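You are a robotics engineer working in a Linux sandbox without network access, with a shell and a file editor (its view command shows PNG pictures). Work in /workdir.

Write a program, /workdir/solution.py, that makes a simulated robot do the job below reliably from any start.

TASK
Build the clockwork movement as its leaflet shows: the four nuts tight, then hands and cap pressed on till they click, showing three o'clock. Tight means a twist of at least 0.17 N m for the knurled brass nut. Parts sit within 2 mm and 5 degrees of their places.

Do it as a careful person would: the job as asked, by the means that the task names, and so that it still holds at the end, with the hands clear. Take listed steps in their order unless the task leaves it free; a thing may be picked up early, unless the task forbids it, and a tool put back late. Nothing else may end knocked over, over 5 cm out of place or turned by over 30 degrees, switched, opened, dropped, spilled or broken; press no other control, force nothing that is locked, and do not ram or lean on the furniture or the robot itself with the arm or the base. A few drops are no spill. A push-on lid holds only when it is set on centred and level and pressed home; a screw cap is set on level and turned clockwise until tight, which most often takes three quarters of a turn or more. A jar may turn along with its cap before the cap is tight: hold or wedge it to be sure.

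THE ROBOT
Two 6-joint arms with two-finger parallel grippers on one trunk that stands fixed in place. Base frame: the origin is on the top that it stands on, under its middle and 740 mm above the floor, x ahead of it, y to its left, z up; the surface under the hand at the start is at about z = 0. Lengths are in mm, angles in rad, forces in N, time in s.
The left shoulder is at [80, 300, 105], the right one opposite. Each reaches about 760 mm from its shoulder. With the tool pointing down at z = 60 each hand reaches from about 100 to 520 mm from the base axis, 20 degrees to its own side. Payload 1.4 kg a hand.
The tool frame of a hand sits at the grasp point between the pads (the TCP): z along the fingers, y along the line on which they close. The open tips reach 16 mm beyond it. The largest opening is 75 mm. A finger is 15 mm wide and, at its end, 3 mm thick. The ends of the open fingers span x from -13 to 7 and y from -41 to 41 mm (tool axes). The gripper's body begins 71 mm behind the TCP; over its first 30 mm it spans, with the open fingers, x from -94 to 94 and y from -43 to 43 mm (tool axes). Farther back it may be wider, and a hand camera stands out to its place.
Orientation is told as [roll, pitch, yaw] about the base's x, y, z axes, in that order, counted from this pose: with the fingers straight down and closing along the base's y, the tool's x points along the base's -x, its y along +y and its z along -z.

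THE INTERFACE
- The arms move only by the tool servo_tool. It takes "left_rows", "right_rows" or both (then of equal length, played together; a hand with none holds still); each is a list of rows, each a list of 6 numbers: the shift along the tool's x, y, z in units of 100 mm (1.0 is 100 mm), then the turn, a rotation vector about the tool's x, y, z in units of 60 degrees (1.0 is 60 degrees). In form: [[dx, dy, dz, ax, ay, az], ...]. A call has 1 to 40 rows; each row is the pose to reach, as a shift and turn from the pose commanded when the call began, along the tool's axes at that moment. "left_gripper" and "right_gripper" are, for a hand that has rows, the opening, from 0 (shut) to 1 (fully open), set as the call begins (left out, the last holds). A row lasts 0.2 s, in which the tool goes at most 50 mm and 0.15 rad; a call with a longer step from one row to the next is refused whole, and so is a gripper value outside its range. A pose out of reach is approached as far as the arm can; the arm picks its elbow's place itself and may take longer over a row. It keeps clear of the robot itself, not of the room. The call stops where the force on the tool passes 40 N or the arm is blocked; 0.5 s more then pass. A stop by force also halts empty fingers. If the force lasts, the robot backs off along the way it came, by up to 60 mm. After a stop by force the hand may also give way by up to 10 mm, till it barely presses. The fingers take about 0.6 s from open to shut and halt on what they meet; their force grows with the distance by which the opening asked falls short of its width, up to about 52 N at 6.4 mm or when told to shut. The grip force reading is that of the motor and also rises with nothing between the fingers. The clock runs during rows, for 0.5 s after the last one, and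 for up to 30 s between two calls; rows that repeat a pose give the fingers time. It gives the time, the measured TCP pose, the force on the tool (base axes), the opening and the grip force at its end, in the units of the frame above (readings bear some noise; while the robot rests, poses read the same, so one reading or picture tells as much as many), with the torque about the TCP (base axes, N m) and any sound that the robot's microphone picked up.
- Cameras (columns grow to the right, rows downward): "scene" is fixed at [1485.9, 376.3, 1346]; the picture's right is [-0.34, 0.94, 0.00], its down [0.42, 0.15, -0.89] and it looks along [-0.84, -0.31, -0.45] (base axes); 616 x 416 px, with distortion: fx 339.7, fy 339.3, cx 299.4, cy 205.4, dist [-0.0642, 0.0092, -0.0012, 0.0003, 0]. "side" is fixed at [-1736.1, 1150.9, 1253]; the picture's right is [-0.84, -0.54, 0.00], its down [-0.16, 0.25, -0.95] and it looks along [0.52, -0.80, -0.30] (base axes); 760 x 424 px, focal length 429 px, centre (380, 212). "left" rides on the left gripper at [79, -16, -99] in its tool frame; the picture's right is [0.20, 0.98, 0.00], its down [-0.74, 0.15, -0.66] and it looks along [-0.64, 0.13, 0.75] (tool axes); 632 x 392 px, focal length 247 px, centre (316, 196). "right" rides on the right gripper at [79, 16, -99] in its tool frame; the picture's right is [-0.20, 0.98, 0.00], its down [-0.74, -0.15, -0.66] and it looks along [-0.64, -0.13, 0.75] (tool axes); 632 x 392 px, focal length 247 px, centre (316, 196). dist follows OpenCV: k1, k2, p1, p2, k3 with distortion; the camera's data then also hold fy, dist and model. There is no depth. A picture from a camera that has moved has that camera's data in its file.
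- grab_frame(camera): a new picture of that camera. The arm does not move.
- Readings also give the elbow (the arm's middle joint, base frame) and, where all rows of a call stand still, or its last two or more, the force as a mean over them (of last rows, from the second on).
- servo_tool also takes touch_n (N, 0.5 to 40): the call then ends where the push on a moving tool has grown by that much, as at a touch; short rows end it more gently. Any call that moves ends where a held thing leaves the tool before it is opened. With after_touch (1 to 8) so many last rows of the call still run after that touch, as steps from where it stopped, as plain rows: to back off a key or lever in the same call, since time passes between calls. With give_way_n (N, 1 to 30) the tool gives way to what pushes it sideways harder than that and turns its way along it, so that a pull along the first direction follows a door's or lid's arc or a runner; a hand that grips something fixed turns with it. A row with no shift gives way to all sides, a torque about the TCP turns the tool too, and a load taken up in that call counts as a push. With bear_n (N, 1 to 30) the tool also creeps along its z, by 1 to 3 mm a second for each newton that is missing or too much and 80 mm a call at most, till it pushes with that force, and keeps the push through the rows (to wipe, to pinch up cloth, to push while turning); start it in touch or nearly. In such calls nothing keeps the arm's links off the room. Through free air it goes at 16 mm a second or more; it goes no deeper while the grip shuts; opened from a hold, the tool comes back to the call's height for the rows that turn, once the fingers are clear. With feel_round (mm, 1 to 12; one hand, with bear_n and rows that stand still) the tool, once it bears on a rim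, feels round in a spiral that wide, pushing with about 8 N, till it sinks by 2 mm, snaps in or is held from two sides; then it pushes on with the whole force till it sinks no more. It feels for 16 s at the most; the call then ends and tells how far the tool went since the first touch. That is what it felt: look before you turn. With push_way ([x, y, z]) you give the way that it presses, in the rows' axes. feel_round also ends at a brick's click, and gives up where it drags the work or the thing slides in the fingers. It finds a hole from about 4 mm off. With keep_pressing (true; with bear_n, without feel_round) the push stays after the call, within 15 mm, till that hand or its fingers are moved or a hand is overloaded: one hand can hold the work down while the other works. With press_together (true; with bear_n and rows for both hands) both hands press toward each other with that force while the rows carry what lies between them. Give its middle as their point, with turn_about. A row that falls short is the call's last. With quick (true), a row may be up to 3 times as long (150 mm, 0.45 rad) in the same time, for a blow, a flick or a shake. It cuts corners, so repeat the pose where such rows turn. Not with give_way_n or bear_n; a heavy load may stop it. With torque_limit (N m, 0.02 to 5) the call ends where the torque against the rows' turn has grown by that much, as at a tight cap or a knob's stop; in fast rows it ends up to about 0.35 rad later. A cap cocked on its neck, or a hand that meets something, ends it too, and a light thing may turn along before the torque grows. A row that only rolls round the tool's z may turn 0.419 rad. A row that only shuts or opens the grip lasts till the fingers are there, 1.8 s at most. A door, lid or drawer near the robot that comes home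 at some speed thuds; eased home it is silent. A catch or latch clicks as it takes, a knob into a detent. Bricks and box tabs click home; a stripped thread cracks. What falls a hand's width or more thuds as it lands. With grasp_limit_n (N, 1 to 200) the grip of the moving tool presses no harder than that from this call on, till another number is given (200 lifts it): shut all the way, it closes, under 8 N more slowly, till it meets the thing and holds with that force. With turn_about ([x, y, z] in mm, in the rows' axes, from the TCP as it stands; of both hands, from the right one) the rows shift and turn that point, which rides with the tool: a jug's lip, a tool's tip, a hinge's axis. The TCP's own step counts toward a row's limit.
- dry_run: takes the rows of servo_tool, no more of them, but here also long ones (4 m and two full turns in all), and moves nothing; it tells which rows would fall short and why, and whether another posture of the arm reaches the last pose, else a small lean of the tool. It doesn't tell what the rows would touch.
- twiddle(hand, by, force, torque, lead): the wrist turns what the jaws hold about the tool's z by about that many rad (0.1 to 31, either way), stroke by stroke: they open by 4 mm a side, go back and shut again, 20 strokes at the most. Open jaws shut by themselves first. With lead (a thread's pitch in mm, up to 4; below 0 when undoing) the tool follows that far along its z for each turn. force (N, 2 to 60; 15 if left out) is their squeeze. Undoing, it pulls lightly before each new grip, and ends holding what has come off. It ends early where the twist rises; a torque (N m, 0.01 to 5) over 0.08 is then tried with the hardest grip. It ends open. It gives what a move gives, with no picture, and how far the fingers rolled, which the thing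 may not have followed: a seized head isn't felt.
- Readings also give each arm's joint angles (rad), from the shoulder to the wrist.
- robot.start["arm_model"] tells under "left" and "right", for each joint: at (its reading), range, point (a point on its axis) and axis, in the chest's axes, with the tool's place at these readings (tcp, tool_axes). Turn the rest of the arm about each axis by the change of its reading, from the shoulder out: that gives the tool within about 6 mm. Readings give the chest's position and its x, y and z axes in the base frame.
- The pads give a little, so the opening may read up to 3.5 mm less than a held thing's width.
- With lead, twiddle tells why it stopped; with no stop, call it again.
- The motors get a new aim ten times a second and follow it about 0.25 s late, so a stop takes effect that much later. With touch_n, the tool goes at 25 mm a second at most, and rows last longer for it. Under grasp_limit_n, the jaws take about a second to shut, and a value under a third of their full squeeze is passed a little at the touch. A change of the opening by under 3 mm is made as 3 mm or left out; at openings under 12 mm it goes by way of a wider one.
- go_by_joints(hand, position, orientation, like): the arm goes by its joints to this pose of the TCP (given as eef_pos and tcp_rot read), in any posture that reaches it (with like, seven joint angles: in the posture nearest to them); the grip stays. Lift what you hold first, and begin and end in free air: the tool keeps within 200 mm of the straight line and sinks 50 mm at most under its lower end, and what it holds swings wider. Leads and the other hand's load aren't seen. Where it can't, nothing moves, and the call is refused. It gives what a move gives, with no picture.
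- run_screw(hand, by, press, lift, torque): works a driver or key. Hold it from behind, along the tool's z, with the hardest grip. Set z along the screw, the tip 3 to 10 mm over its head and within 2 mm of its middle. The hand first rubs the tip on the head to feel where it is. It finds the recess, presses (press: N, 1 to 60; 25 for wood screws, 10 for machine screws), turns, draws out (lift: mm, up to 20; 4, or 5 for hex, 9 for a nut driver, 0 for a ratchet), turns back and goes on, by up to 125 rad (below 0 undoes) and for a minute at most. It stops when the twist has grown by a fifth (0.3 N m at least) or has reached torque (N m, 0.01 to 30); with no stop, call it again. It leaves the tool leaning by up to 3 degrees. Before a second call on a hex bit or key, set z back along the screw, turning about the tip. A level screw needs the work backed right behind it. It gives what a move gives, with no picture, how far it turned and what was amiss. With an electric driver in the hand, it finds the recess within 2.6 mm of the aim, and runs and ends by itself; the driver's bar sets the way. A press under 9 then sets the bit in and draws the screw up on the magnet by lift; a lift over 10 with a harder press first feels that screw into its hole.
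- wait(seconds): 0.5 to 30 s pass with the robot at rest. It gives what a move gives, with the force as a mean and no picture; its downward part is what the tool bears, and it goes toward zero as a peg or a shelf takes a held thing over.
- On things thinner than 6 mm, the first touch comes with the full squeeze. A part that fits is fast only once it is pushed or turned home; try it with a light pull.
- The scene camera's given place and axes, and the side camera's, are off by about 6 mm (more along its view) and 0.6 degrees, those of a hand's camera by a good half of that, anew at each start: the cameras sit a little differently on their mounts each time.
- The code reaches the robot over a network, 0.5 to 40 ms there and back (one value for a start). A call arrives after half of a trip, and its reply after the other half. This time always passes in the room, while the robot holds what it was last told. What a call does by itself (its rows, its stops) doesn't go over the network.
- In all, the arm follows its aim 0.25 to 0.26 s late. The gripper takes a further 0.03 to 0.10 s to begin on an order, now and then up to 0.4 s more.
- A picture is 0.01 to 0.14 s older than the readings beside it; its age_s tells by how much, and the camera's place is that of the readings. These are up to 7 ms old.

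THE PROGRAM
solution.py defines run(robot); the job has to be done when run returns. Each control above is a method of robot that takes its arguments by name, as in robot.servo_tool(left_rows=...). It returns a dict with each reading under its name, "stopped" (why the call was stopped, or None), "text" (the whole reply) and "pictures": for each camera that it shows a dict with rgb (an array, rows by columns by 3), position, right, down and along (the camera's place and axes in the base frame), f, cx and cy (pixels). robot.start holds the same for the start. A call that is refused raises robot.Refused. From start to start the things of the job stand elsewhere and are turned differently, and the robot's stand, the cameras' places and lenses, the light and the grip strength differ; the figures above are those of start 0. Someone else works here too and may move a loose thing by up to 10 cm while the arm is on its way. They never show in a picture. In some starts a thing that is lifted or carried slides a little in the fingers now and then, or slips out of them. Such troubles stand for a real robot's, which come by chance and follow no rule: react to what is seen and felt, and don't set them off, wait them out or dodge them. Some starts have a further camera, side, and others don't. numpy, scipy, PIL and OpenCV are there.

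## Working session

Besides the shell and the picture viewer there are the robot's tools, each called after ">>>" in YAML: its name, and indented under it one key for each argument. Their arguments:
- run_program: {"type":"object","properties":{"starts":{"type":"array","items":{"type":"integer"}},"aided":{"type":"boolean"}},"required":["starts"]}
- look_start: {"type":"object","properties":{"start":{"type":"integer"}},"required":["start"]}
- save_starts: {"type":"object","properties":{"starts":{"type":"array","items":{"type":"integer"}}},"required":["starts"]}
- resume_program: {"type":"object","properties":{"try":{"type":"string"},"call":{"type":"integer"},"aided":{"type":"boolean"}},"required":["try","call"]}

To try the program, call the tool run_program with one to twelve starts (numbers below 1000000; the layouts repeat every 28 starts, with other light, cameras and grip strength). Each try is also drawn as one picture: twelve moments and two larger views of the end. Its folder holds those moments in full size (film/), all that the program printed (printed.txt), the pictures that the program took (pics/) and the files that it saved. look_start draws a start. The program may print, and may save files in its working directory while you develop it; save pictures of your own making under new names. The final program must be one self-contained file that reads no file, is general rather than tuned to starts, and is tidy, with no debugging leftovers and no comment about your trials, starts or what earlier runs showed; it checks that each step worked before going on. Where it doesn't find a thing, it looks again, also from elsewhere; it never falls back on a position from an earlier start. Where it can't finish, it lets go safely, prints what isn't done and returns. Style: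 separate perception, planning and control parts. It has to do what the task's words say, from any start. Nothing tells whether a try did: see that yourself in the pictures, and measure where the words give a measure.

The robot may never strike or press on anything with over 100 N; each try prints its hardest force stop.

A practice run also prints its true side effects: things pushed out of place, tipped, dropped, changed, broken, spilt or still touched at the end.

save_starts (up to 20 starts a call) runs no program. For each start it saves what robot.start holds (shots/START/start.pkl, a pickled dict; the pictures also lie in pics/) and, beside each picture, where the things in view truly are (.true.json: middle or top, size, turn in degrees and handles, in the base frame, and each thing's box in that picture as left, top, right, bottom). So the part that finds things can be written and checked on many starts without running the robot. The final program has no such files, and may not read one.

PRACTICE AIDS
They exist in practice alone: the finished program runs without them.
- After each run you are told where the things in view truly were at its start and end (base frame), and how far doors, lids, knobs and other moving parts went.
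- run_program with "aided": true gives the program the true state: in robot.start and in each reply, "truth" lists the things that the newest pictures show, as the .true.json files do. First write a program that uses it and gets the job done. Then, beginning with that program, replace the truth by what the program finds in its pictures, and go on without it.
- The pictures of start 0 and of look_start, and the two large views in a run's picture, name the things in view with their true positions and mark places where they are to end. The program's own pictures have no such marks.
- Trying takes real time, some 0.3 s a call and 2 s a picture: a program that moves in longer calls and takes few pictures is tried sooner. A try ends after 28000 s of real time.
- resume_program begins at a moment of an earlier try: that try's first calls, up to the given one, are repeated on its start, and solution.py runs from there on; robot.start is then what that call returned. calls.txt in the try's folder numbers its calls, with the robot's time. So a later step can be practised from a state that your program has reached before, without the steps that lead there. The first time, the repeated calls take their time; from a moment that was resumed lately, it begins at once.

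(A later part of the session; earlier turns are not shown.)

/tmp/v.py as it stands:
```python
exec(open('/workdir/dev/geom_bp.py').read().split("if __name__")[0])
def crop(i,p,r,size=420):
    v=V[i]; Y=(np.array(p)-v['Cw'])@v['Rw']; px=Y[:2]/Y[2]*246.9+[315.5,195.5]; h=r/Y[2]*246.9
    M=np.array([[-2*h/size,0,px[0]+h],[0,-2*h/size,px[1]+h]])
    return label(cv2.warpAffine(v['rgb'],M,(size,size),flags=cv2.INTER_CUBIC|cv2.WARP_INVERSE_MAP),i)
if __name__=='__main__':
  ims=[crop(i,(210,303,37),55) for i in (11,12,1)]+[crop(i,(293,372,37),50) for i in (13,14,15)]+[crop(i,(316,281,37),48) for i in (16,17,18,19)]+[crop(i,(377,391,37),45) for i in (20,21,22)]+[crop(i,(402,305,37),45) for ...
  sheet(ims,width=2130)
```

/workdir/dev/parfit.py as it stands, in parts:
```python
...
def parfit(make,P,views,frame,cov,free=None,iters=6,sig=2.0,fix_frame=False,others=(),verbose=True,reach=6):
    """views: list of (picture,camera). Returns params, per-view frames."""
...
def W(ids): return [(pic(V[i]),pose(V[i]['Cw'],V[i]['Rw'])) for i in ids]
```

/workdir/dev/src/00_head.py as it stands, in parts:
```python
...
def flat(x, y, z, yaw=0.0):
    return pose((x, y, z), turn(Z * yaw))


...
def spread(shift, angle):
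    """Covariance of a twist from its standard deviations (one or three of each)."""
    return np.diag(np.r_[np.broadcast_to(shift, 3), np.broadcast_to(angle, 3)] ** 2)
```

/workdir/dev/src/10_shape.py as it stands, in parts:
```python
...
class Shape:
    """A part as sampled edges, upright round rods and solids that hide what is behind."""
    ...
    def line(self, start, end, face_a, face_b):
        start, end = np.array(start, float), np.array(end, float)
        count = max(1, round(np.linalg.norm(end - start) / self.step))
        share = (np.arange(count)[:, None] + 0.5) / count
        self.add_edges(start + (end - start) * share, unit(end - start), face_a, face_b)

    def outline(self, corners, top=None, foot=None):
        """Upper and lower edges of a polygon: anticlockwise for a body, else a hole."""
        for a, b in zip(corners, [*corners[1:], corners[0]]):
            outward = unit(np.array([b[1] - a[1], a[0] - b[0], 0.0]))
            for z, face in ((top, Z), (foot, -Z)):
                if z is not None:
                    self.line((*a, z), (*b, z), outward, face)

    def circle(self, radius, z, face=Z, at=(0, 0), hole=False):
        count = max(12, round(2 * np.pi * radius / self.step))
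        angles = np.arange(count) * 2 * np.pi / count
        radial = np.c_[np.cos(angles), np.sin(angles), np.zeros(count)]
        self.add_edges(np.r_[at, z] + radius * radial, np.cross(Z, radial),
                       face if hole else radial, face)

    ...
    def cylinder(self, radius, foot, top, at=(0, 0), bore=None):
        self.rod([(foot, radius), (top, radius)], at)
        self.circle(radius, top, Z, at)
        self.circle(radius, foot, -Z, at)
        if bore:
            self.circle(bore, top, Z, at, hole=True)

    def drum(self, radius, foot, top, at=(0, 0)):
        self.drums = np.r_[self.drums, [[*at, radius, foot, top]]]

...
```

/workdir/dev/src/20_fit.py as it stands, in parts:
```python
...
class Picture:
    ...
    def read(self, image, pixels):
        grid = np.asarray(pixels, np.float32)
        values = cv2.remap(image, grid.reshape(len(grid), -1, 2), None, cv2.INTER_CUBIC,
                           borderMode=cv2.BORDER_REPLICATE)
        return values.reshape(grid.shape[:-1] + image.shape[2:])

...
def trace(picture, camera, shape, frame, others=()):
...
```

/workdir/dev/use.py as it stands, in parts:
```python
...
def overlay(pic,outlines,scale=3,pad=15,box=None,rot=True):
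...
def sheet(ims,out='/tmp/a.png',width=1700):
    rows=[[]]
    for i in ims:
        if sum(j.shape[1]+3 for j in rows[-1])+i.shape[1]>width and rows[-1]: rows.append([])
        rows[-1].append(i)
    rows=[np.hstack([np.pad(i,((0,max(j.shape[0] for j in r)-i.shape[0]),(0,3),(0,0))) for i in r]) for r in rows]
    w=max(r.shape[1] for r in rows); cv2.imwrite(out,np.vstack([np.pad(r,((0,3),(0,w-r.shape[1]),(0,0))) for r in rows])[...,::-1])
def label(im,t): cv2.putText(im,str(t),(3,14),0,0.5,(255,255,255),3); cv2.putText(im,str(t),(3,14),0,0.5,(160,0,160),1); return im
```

View /tmp/a.png

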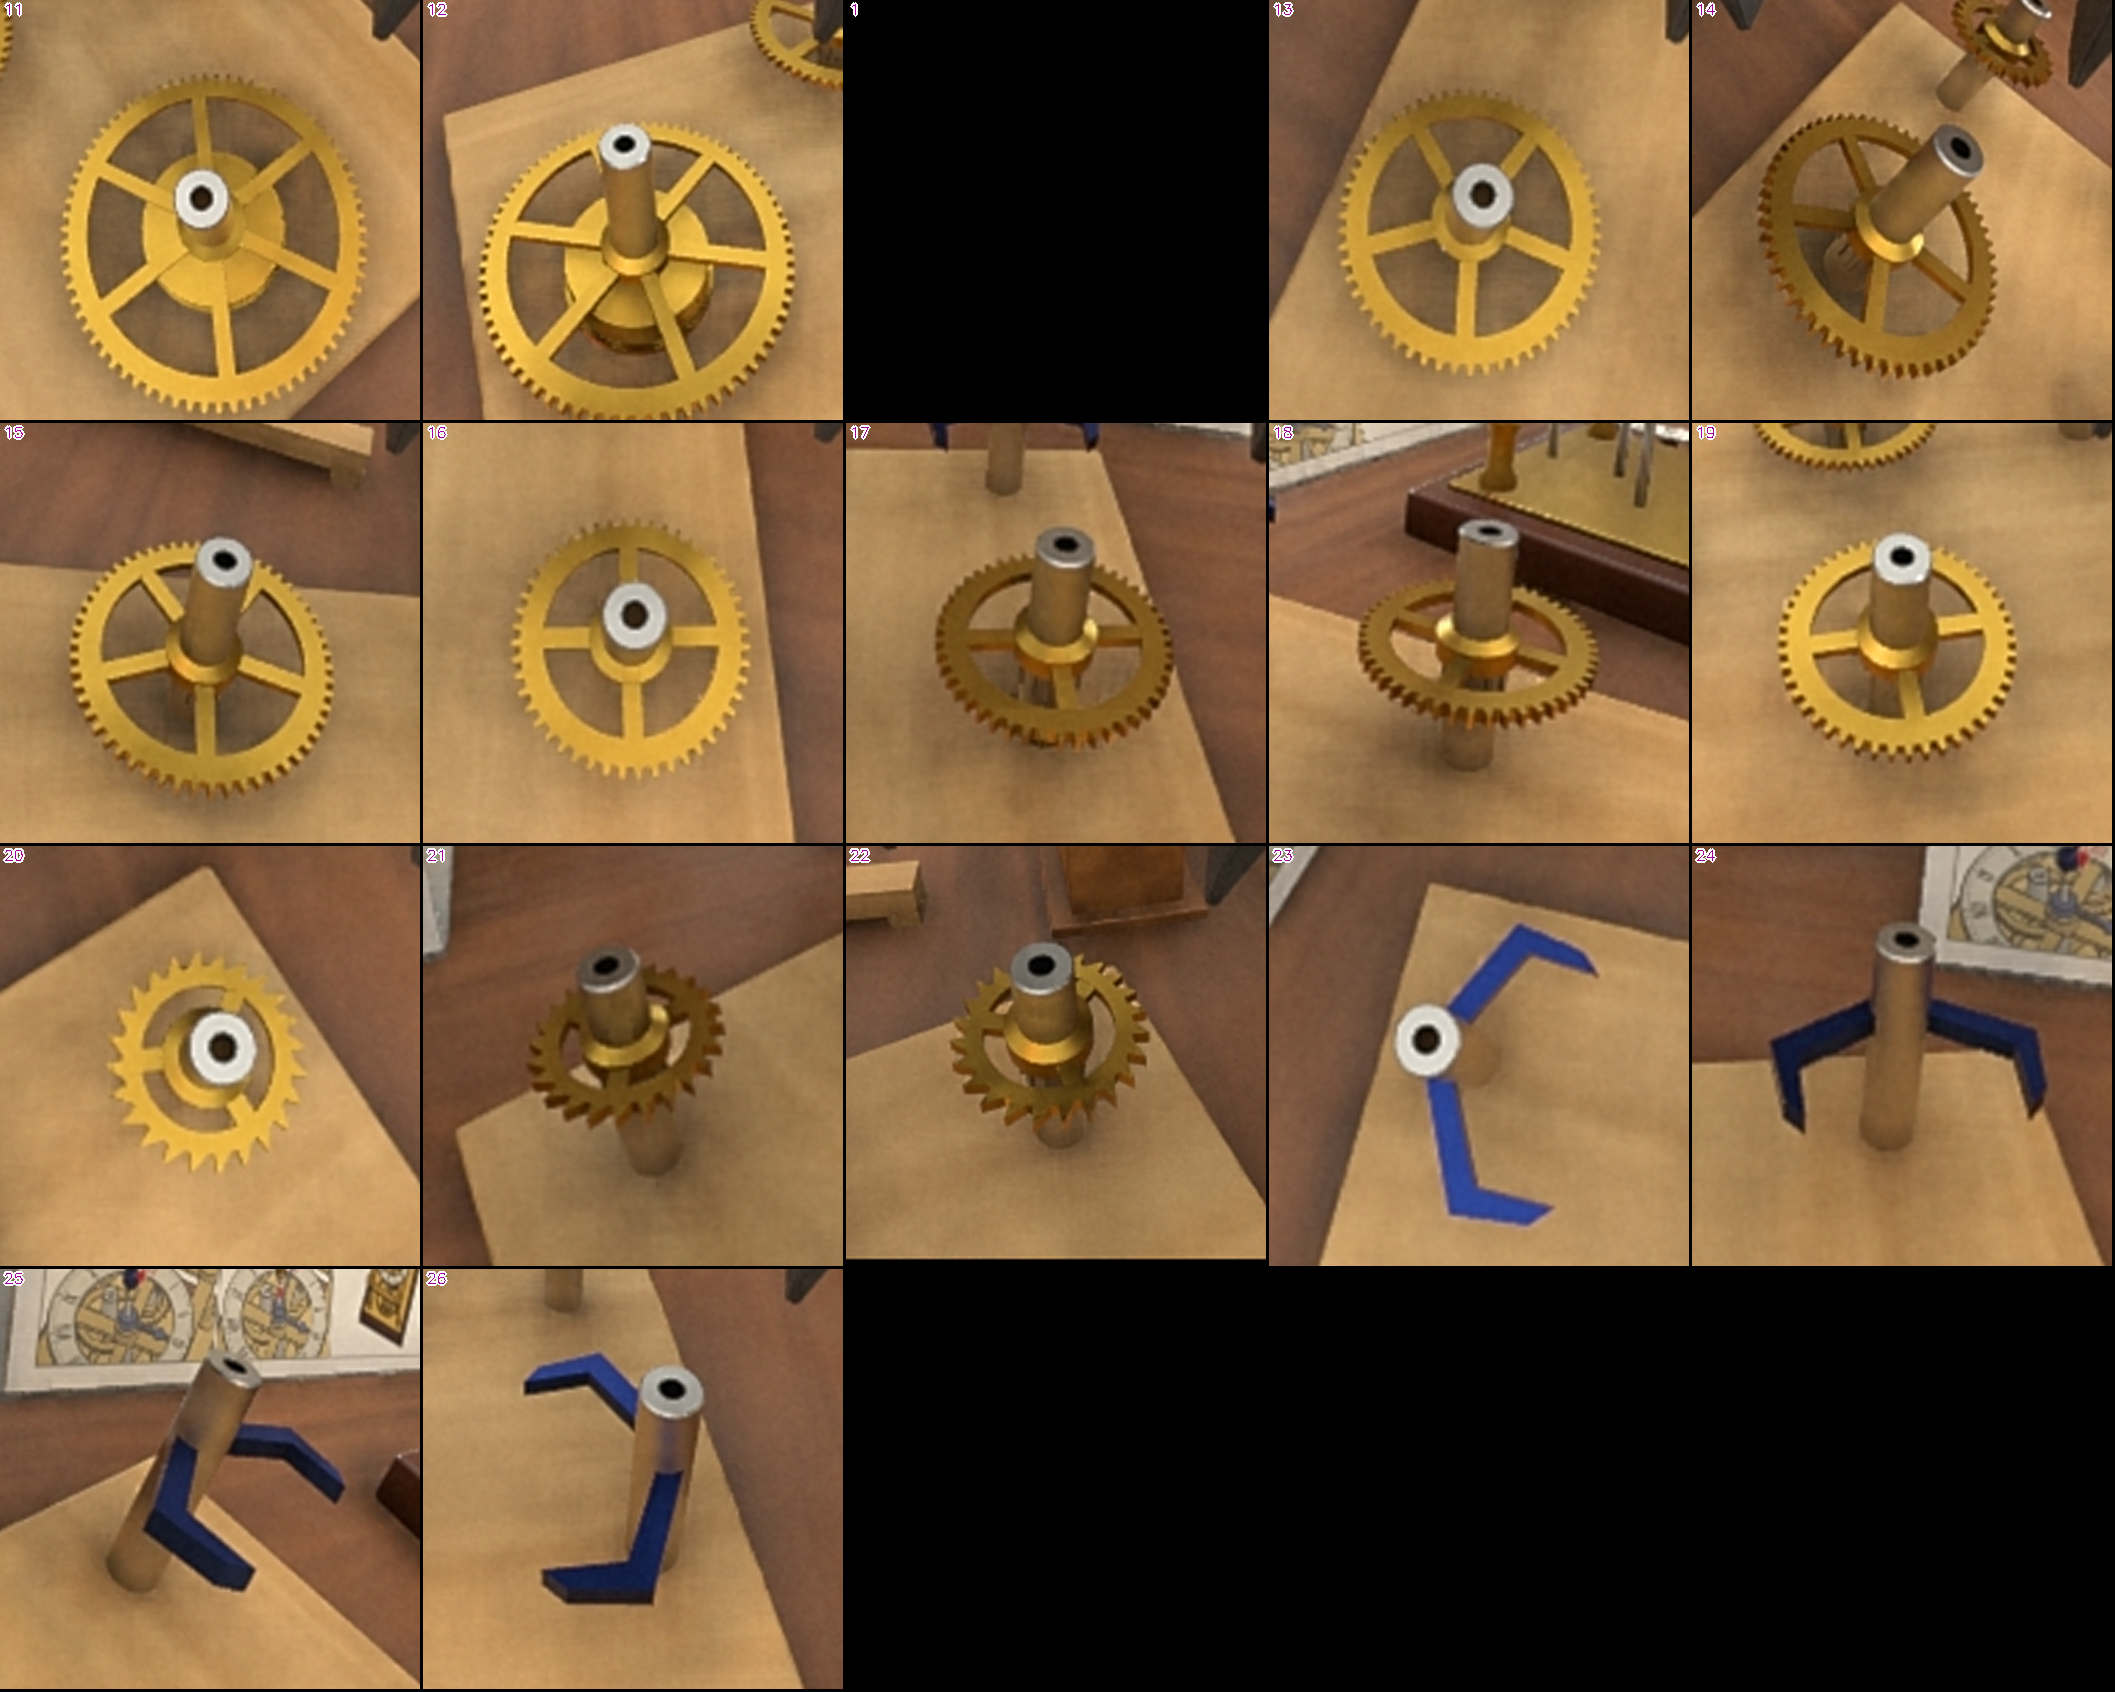

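```bash
cd /workdir/dev; cat > g2.py <<'E'
exec(open('/workdir/dev/parfit.py').read())
def wheel(n):
  def make(p):
    s=Shape(2.0); h=p['h']
    s.rod([(h+p['ch'],p['r']),(53.5,p['r'])]); s.circle(p['r']-0.2,54); s.circle(p['b'],54,hole=True)
    s.rod([(0,p['r']),(5,p['r'])]);s.circle(p['r'],0,-Z)
    s.drum(p['cr'],h-3,h+2); s.circle(p['cr'],h+p['cz'])
    s.circle(p['R'],h)
    for k in range(n):
        a=-np.pi/2+2*np.pi*k/n; b=a+2*np.pi/n
        e=lambda a,r: r*np.array([np.cos(a),np.sin(a)])
        da=np.arcsin(p['w']/p['ri']); db=np.arcsin(p['w']/9.0)
        arc=[e(t,p['ri']) for t in np.linspace(b-da,a+da,7)]
        pts=[e(b-db,9.0)]+arc+[e(a+db,9.0)]
        for u,v in zip(pts,pts[1:]):
            s.line((*u,h),(*v,h),Z,Z)
        s.bar(e(a,8),e(a,p['ri']),2*p['w'],h-3,h)
    for t in np.arange(16)*np.pi/8:
        m=(p['ri']+p['R'])/2; s.bar(e(t,m),e(t+np.pi/8,m),p['R']-p['ri'],h-3,h)
    return s
  return make
ims=[]
for n,at,ids,P in ((6,(210,303),(11,12),dict(h=17,R=40,ri=33.5)),(5,(293,372),(13,14,15),dict(h=22,R=30,ri=24)),(4,(316,281),(16,17,18,19),dict(h=27,R=25,ri=19.5)),(3,(377,391),(20,21,22),dict(h=33,R=18,ri=13))):
    P.update(r=6,b=2.8,w=2,cr=8.5,cz=1,ch=4)
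    views=W(ids); make=wheel(n)
    P,fr,base=parfit(make,P,views,flat(*at,10,np.radians(14)),spread(1.0,0.005),iters=12,free=['h','R','ri','r','b','w','cr','cz'],fix_frame=[1e-3,1e-3,1e-1,1e4,1e4,1])
    S=make(P); ims+=[label(overlay(views[k][0],[trace(*views[k],S,fr[k])],420),ids[k]) for k in range(len(ids))]
def make(p):
    s=Shape(2.0); s.cylinder(p['r'],0,54,bore=p['b'])
    for sg in (1,-1):
        pts=[(p['x0'],p['y0']),(p['x1'],p['y1']),(p['x2'],p['y2']),(p['x3'],p['y3']),(p['x4'],p['y4']),(p['x5'],p['y5'])]
        pts=[(x,sg*y) for x,y in pts][::sg]
        s.outline(pts,p['t'],p['f']); s.bar((-1,0),(-10.5,sg*24.5),4.5,p['f'],p['t']); s.bar((-10.5,sg*24.5),(-25,sg*23),4,p['f'],p['t'])
    return s
P=dict(r=6,b=2.8,x0=0,y0=5,x1=-9,y1=27.5,x2=-24,y2=25,x3=-28,y3=21.5,x4=-12,y4=22,x5=-4.5,y5=3,t=35,f=30)
ids=(23,24,25,26,17,19); views=W(ids)
P,fr,base=parfit(make,P,views,flat(408,306,10,np.radians(14)),spread(1.0,0.005),iters=14,fix_frame=[1e-3,1e-3,1e-1,1e4,1e4,1])
S=make(P); ims+=[label(overlay(views[k][0],[trace(*views[k],S,fr[k])],420),ids[k]) for k in range(len(ids))]
sheet(ims,width=2130)
E
python g2.py
```

```text
h=14.75(0.44) R=40.39(0.37) ri=35.08(0.32) r=6.18(0.10) b=2.44(0.14) w=2.11(0.05) cr=9.53(0.15) cz=0.91(0.42)
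frame [209.36 303.7    8.49] 14.41 support [0.75, 0.78]
h=21.93(0.20) R=30.17(0.18) ri=24.95(0.15) r=6.28(0.06) b=2.44(0.10) w=2.12(0.05) cr=9.50(0.10) cz=1.04(0.21)
frame [291.97 372.58   8.85] 14.35 support [0.8, 0.65, 0.77]
h=29.11(0.11) R=25.36(0.11) ri=20.12(0.09) r=6.37(0.06) b=2.43(0.09) w=2.11(0.05) cr=9.52(0.08) cz=0.86(0.14)
frame [315.25 281.93   7.8 ] 14.26 support [0.8, 0.67, 0.66, 0.77]
h=35.98(0.13) R=17.61(0.12) ri=14.10(0.10) r=6.25(0.06) b=2.49(0.08) w=2.04(0.08) cr=9.48(0.08) cz=0.87(0.17)
frame [375.76 391.95   8.97] 14.5 support [0.74, 0.54, 0.58]
r=6.35(0.04) b=2.43(0.07) x0=1.97(0.24) y0=6.87(0.42) x1=-9.08(0.13) y1=28.05(0.14) x2=-23.62(0.35) y2=25.65(0.17) x3=-29.60(0.39) y3=21.19(0.15) x4=-12.73(0.13) y4=22.69(0.13) x5=-2.82(0.93) y5=4.05(1.73) t=36.92(0.10) f=32.54(0.12)
frame [408.04 307.42   8.06] 14.14 support [0.74, 0.69, 0.71, 0.78, 0.59, 0.73]
```

View /tmp/a.png

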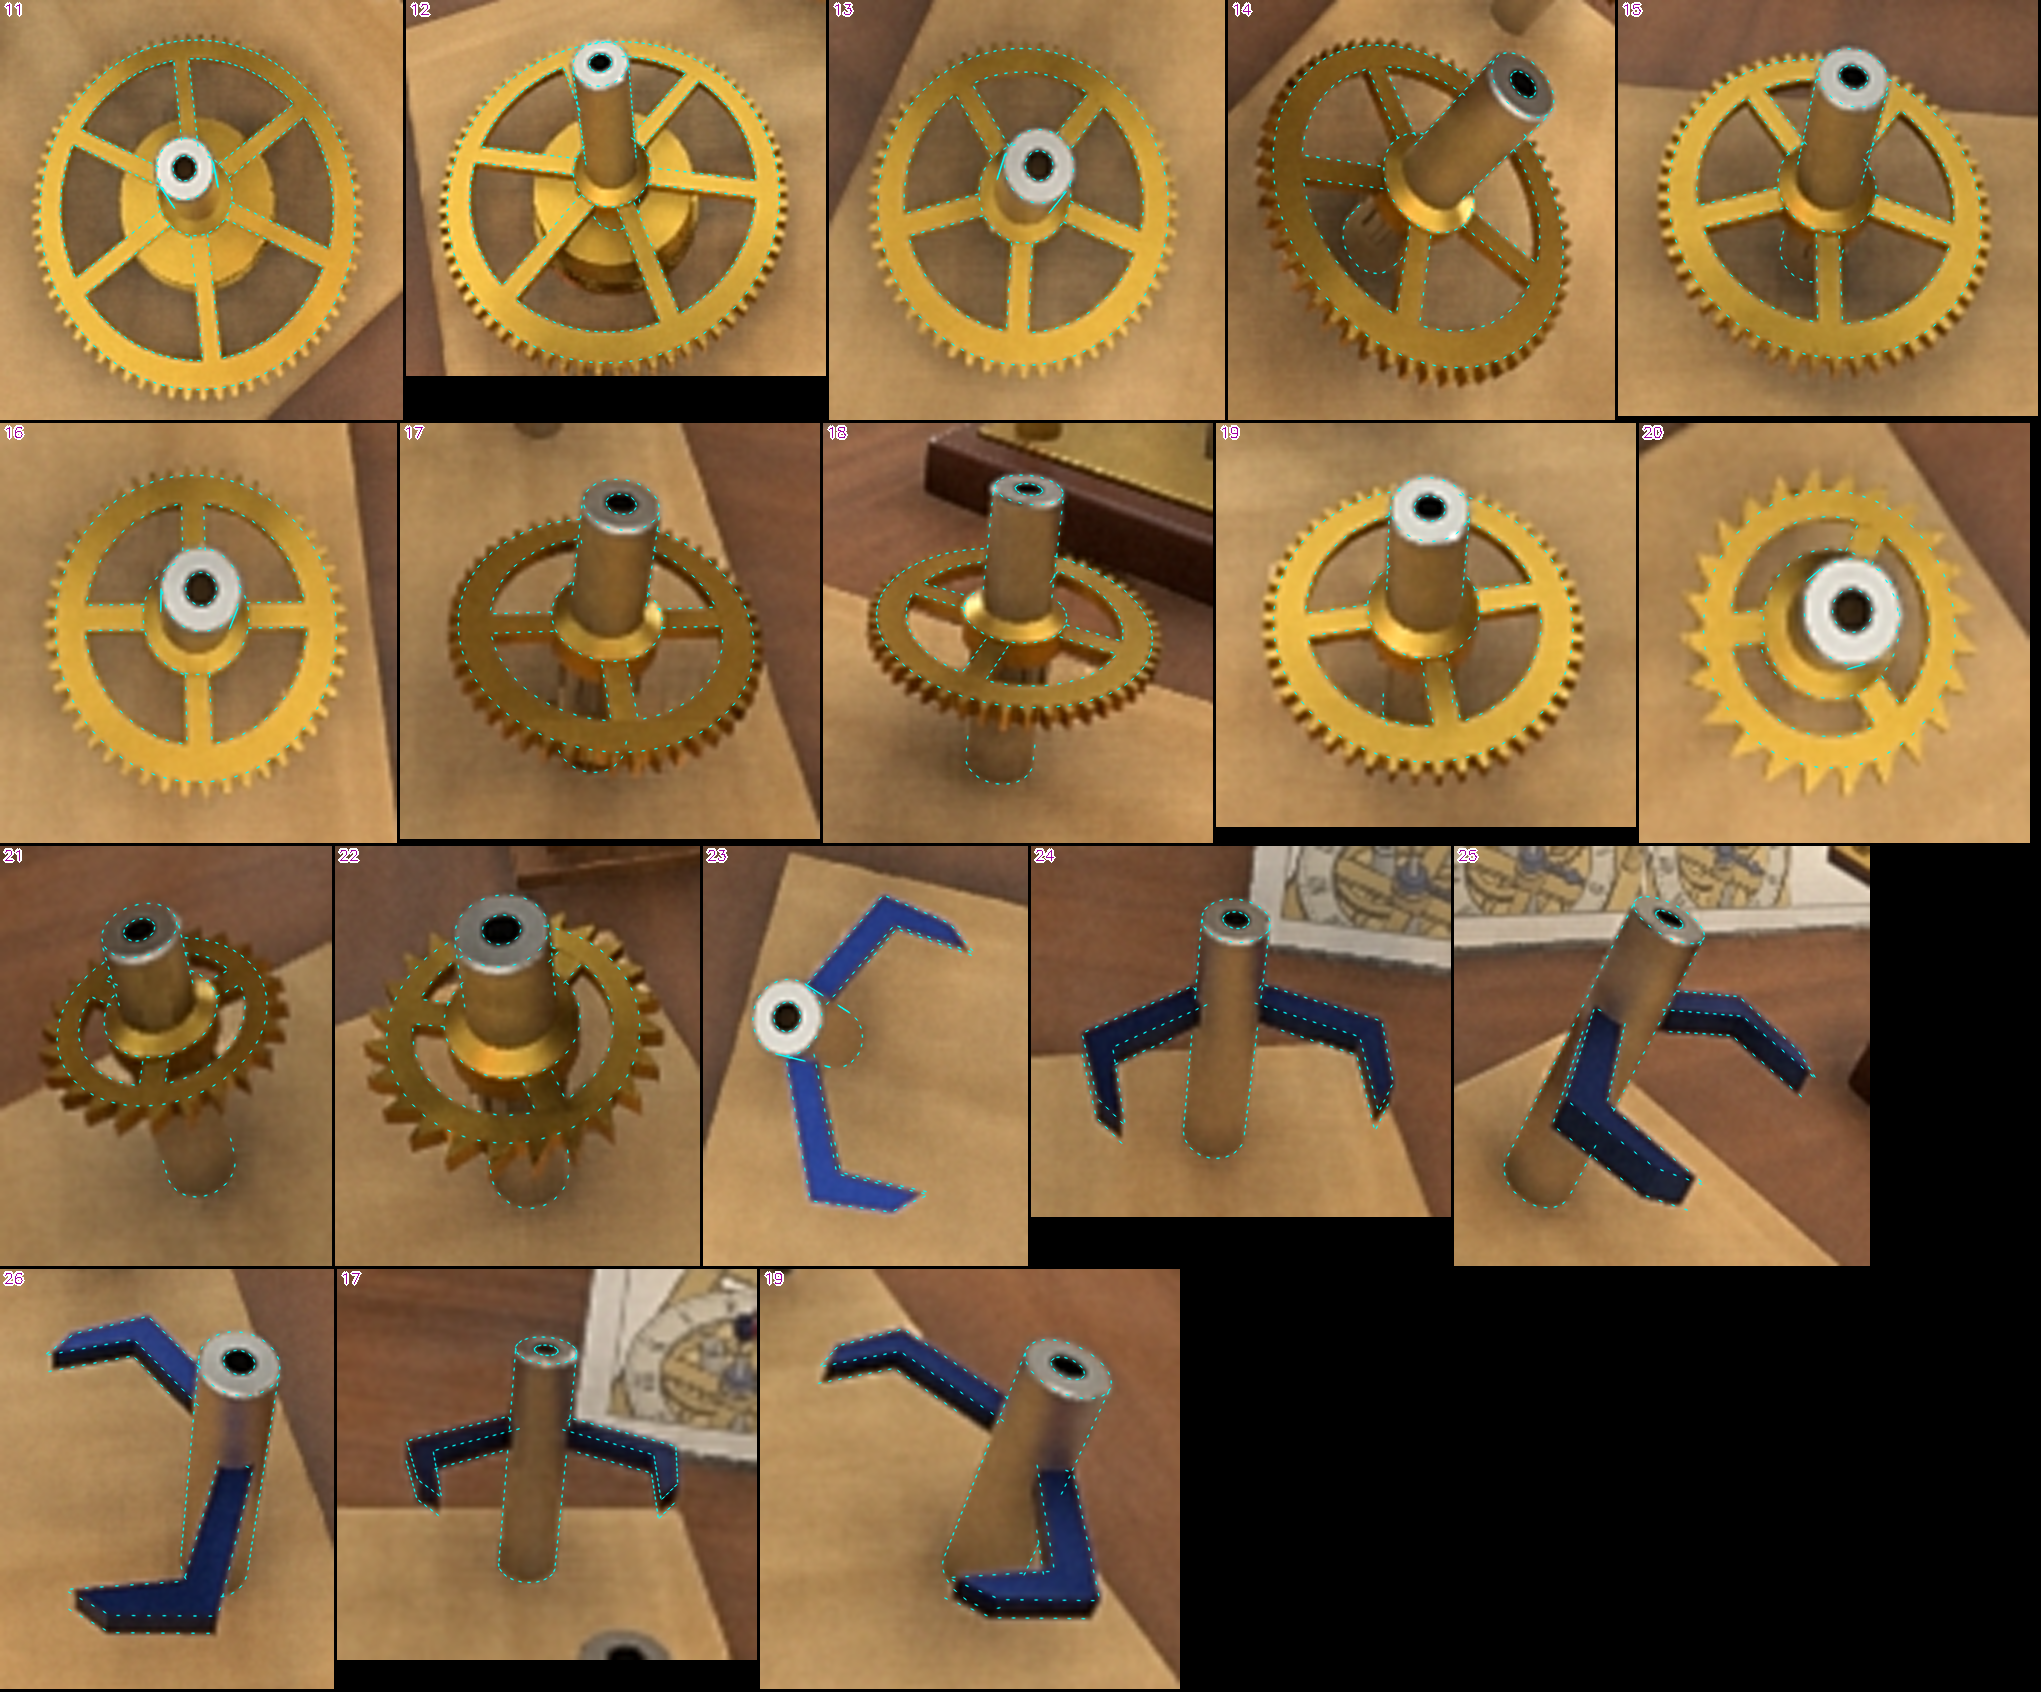

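```bash
cd /workdir/dev; cat > /tmp/v2.py <<'E'
exec(open('/tmp/v.py').read().split("if __name__=='__main__':\n  ims")[0])
ims=[crop(i,(338,-268,20),115,700) for i in (34,35,36,37,38,39)]+[crop(i,(394,-79,5),80,700) for i in (41,43,44)]
sheet(ims,width=2130)
ims=[crop(i,(244,-126,5),33) for i in range(46,51)]+[crop(i,(230,-10,5),40) for i in range(51,54)]+[crop(i,(203,-88,5),16) for i in range(54,59)]+[crop(i,(208,-200,5),22) for i in range(59,62)]
sheet(ims,'/tmp/b.png',width=2130)
E
python /tmp/v2.py
```

```text
(no output)
```

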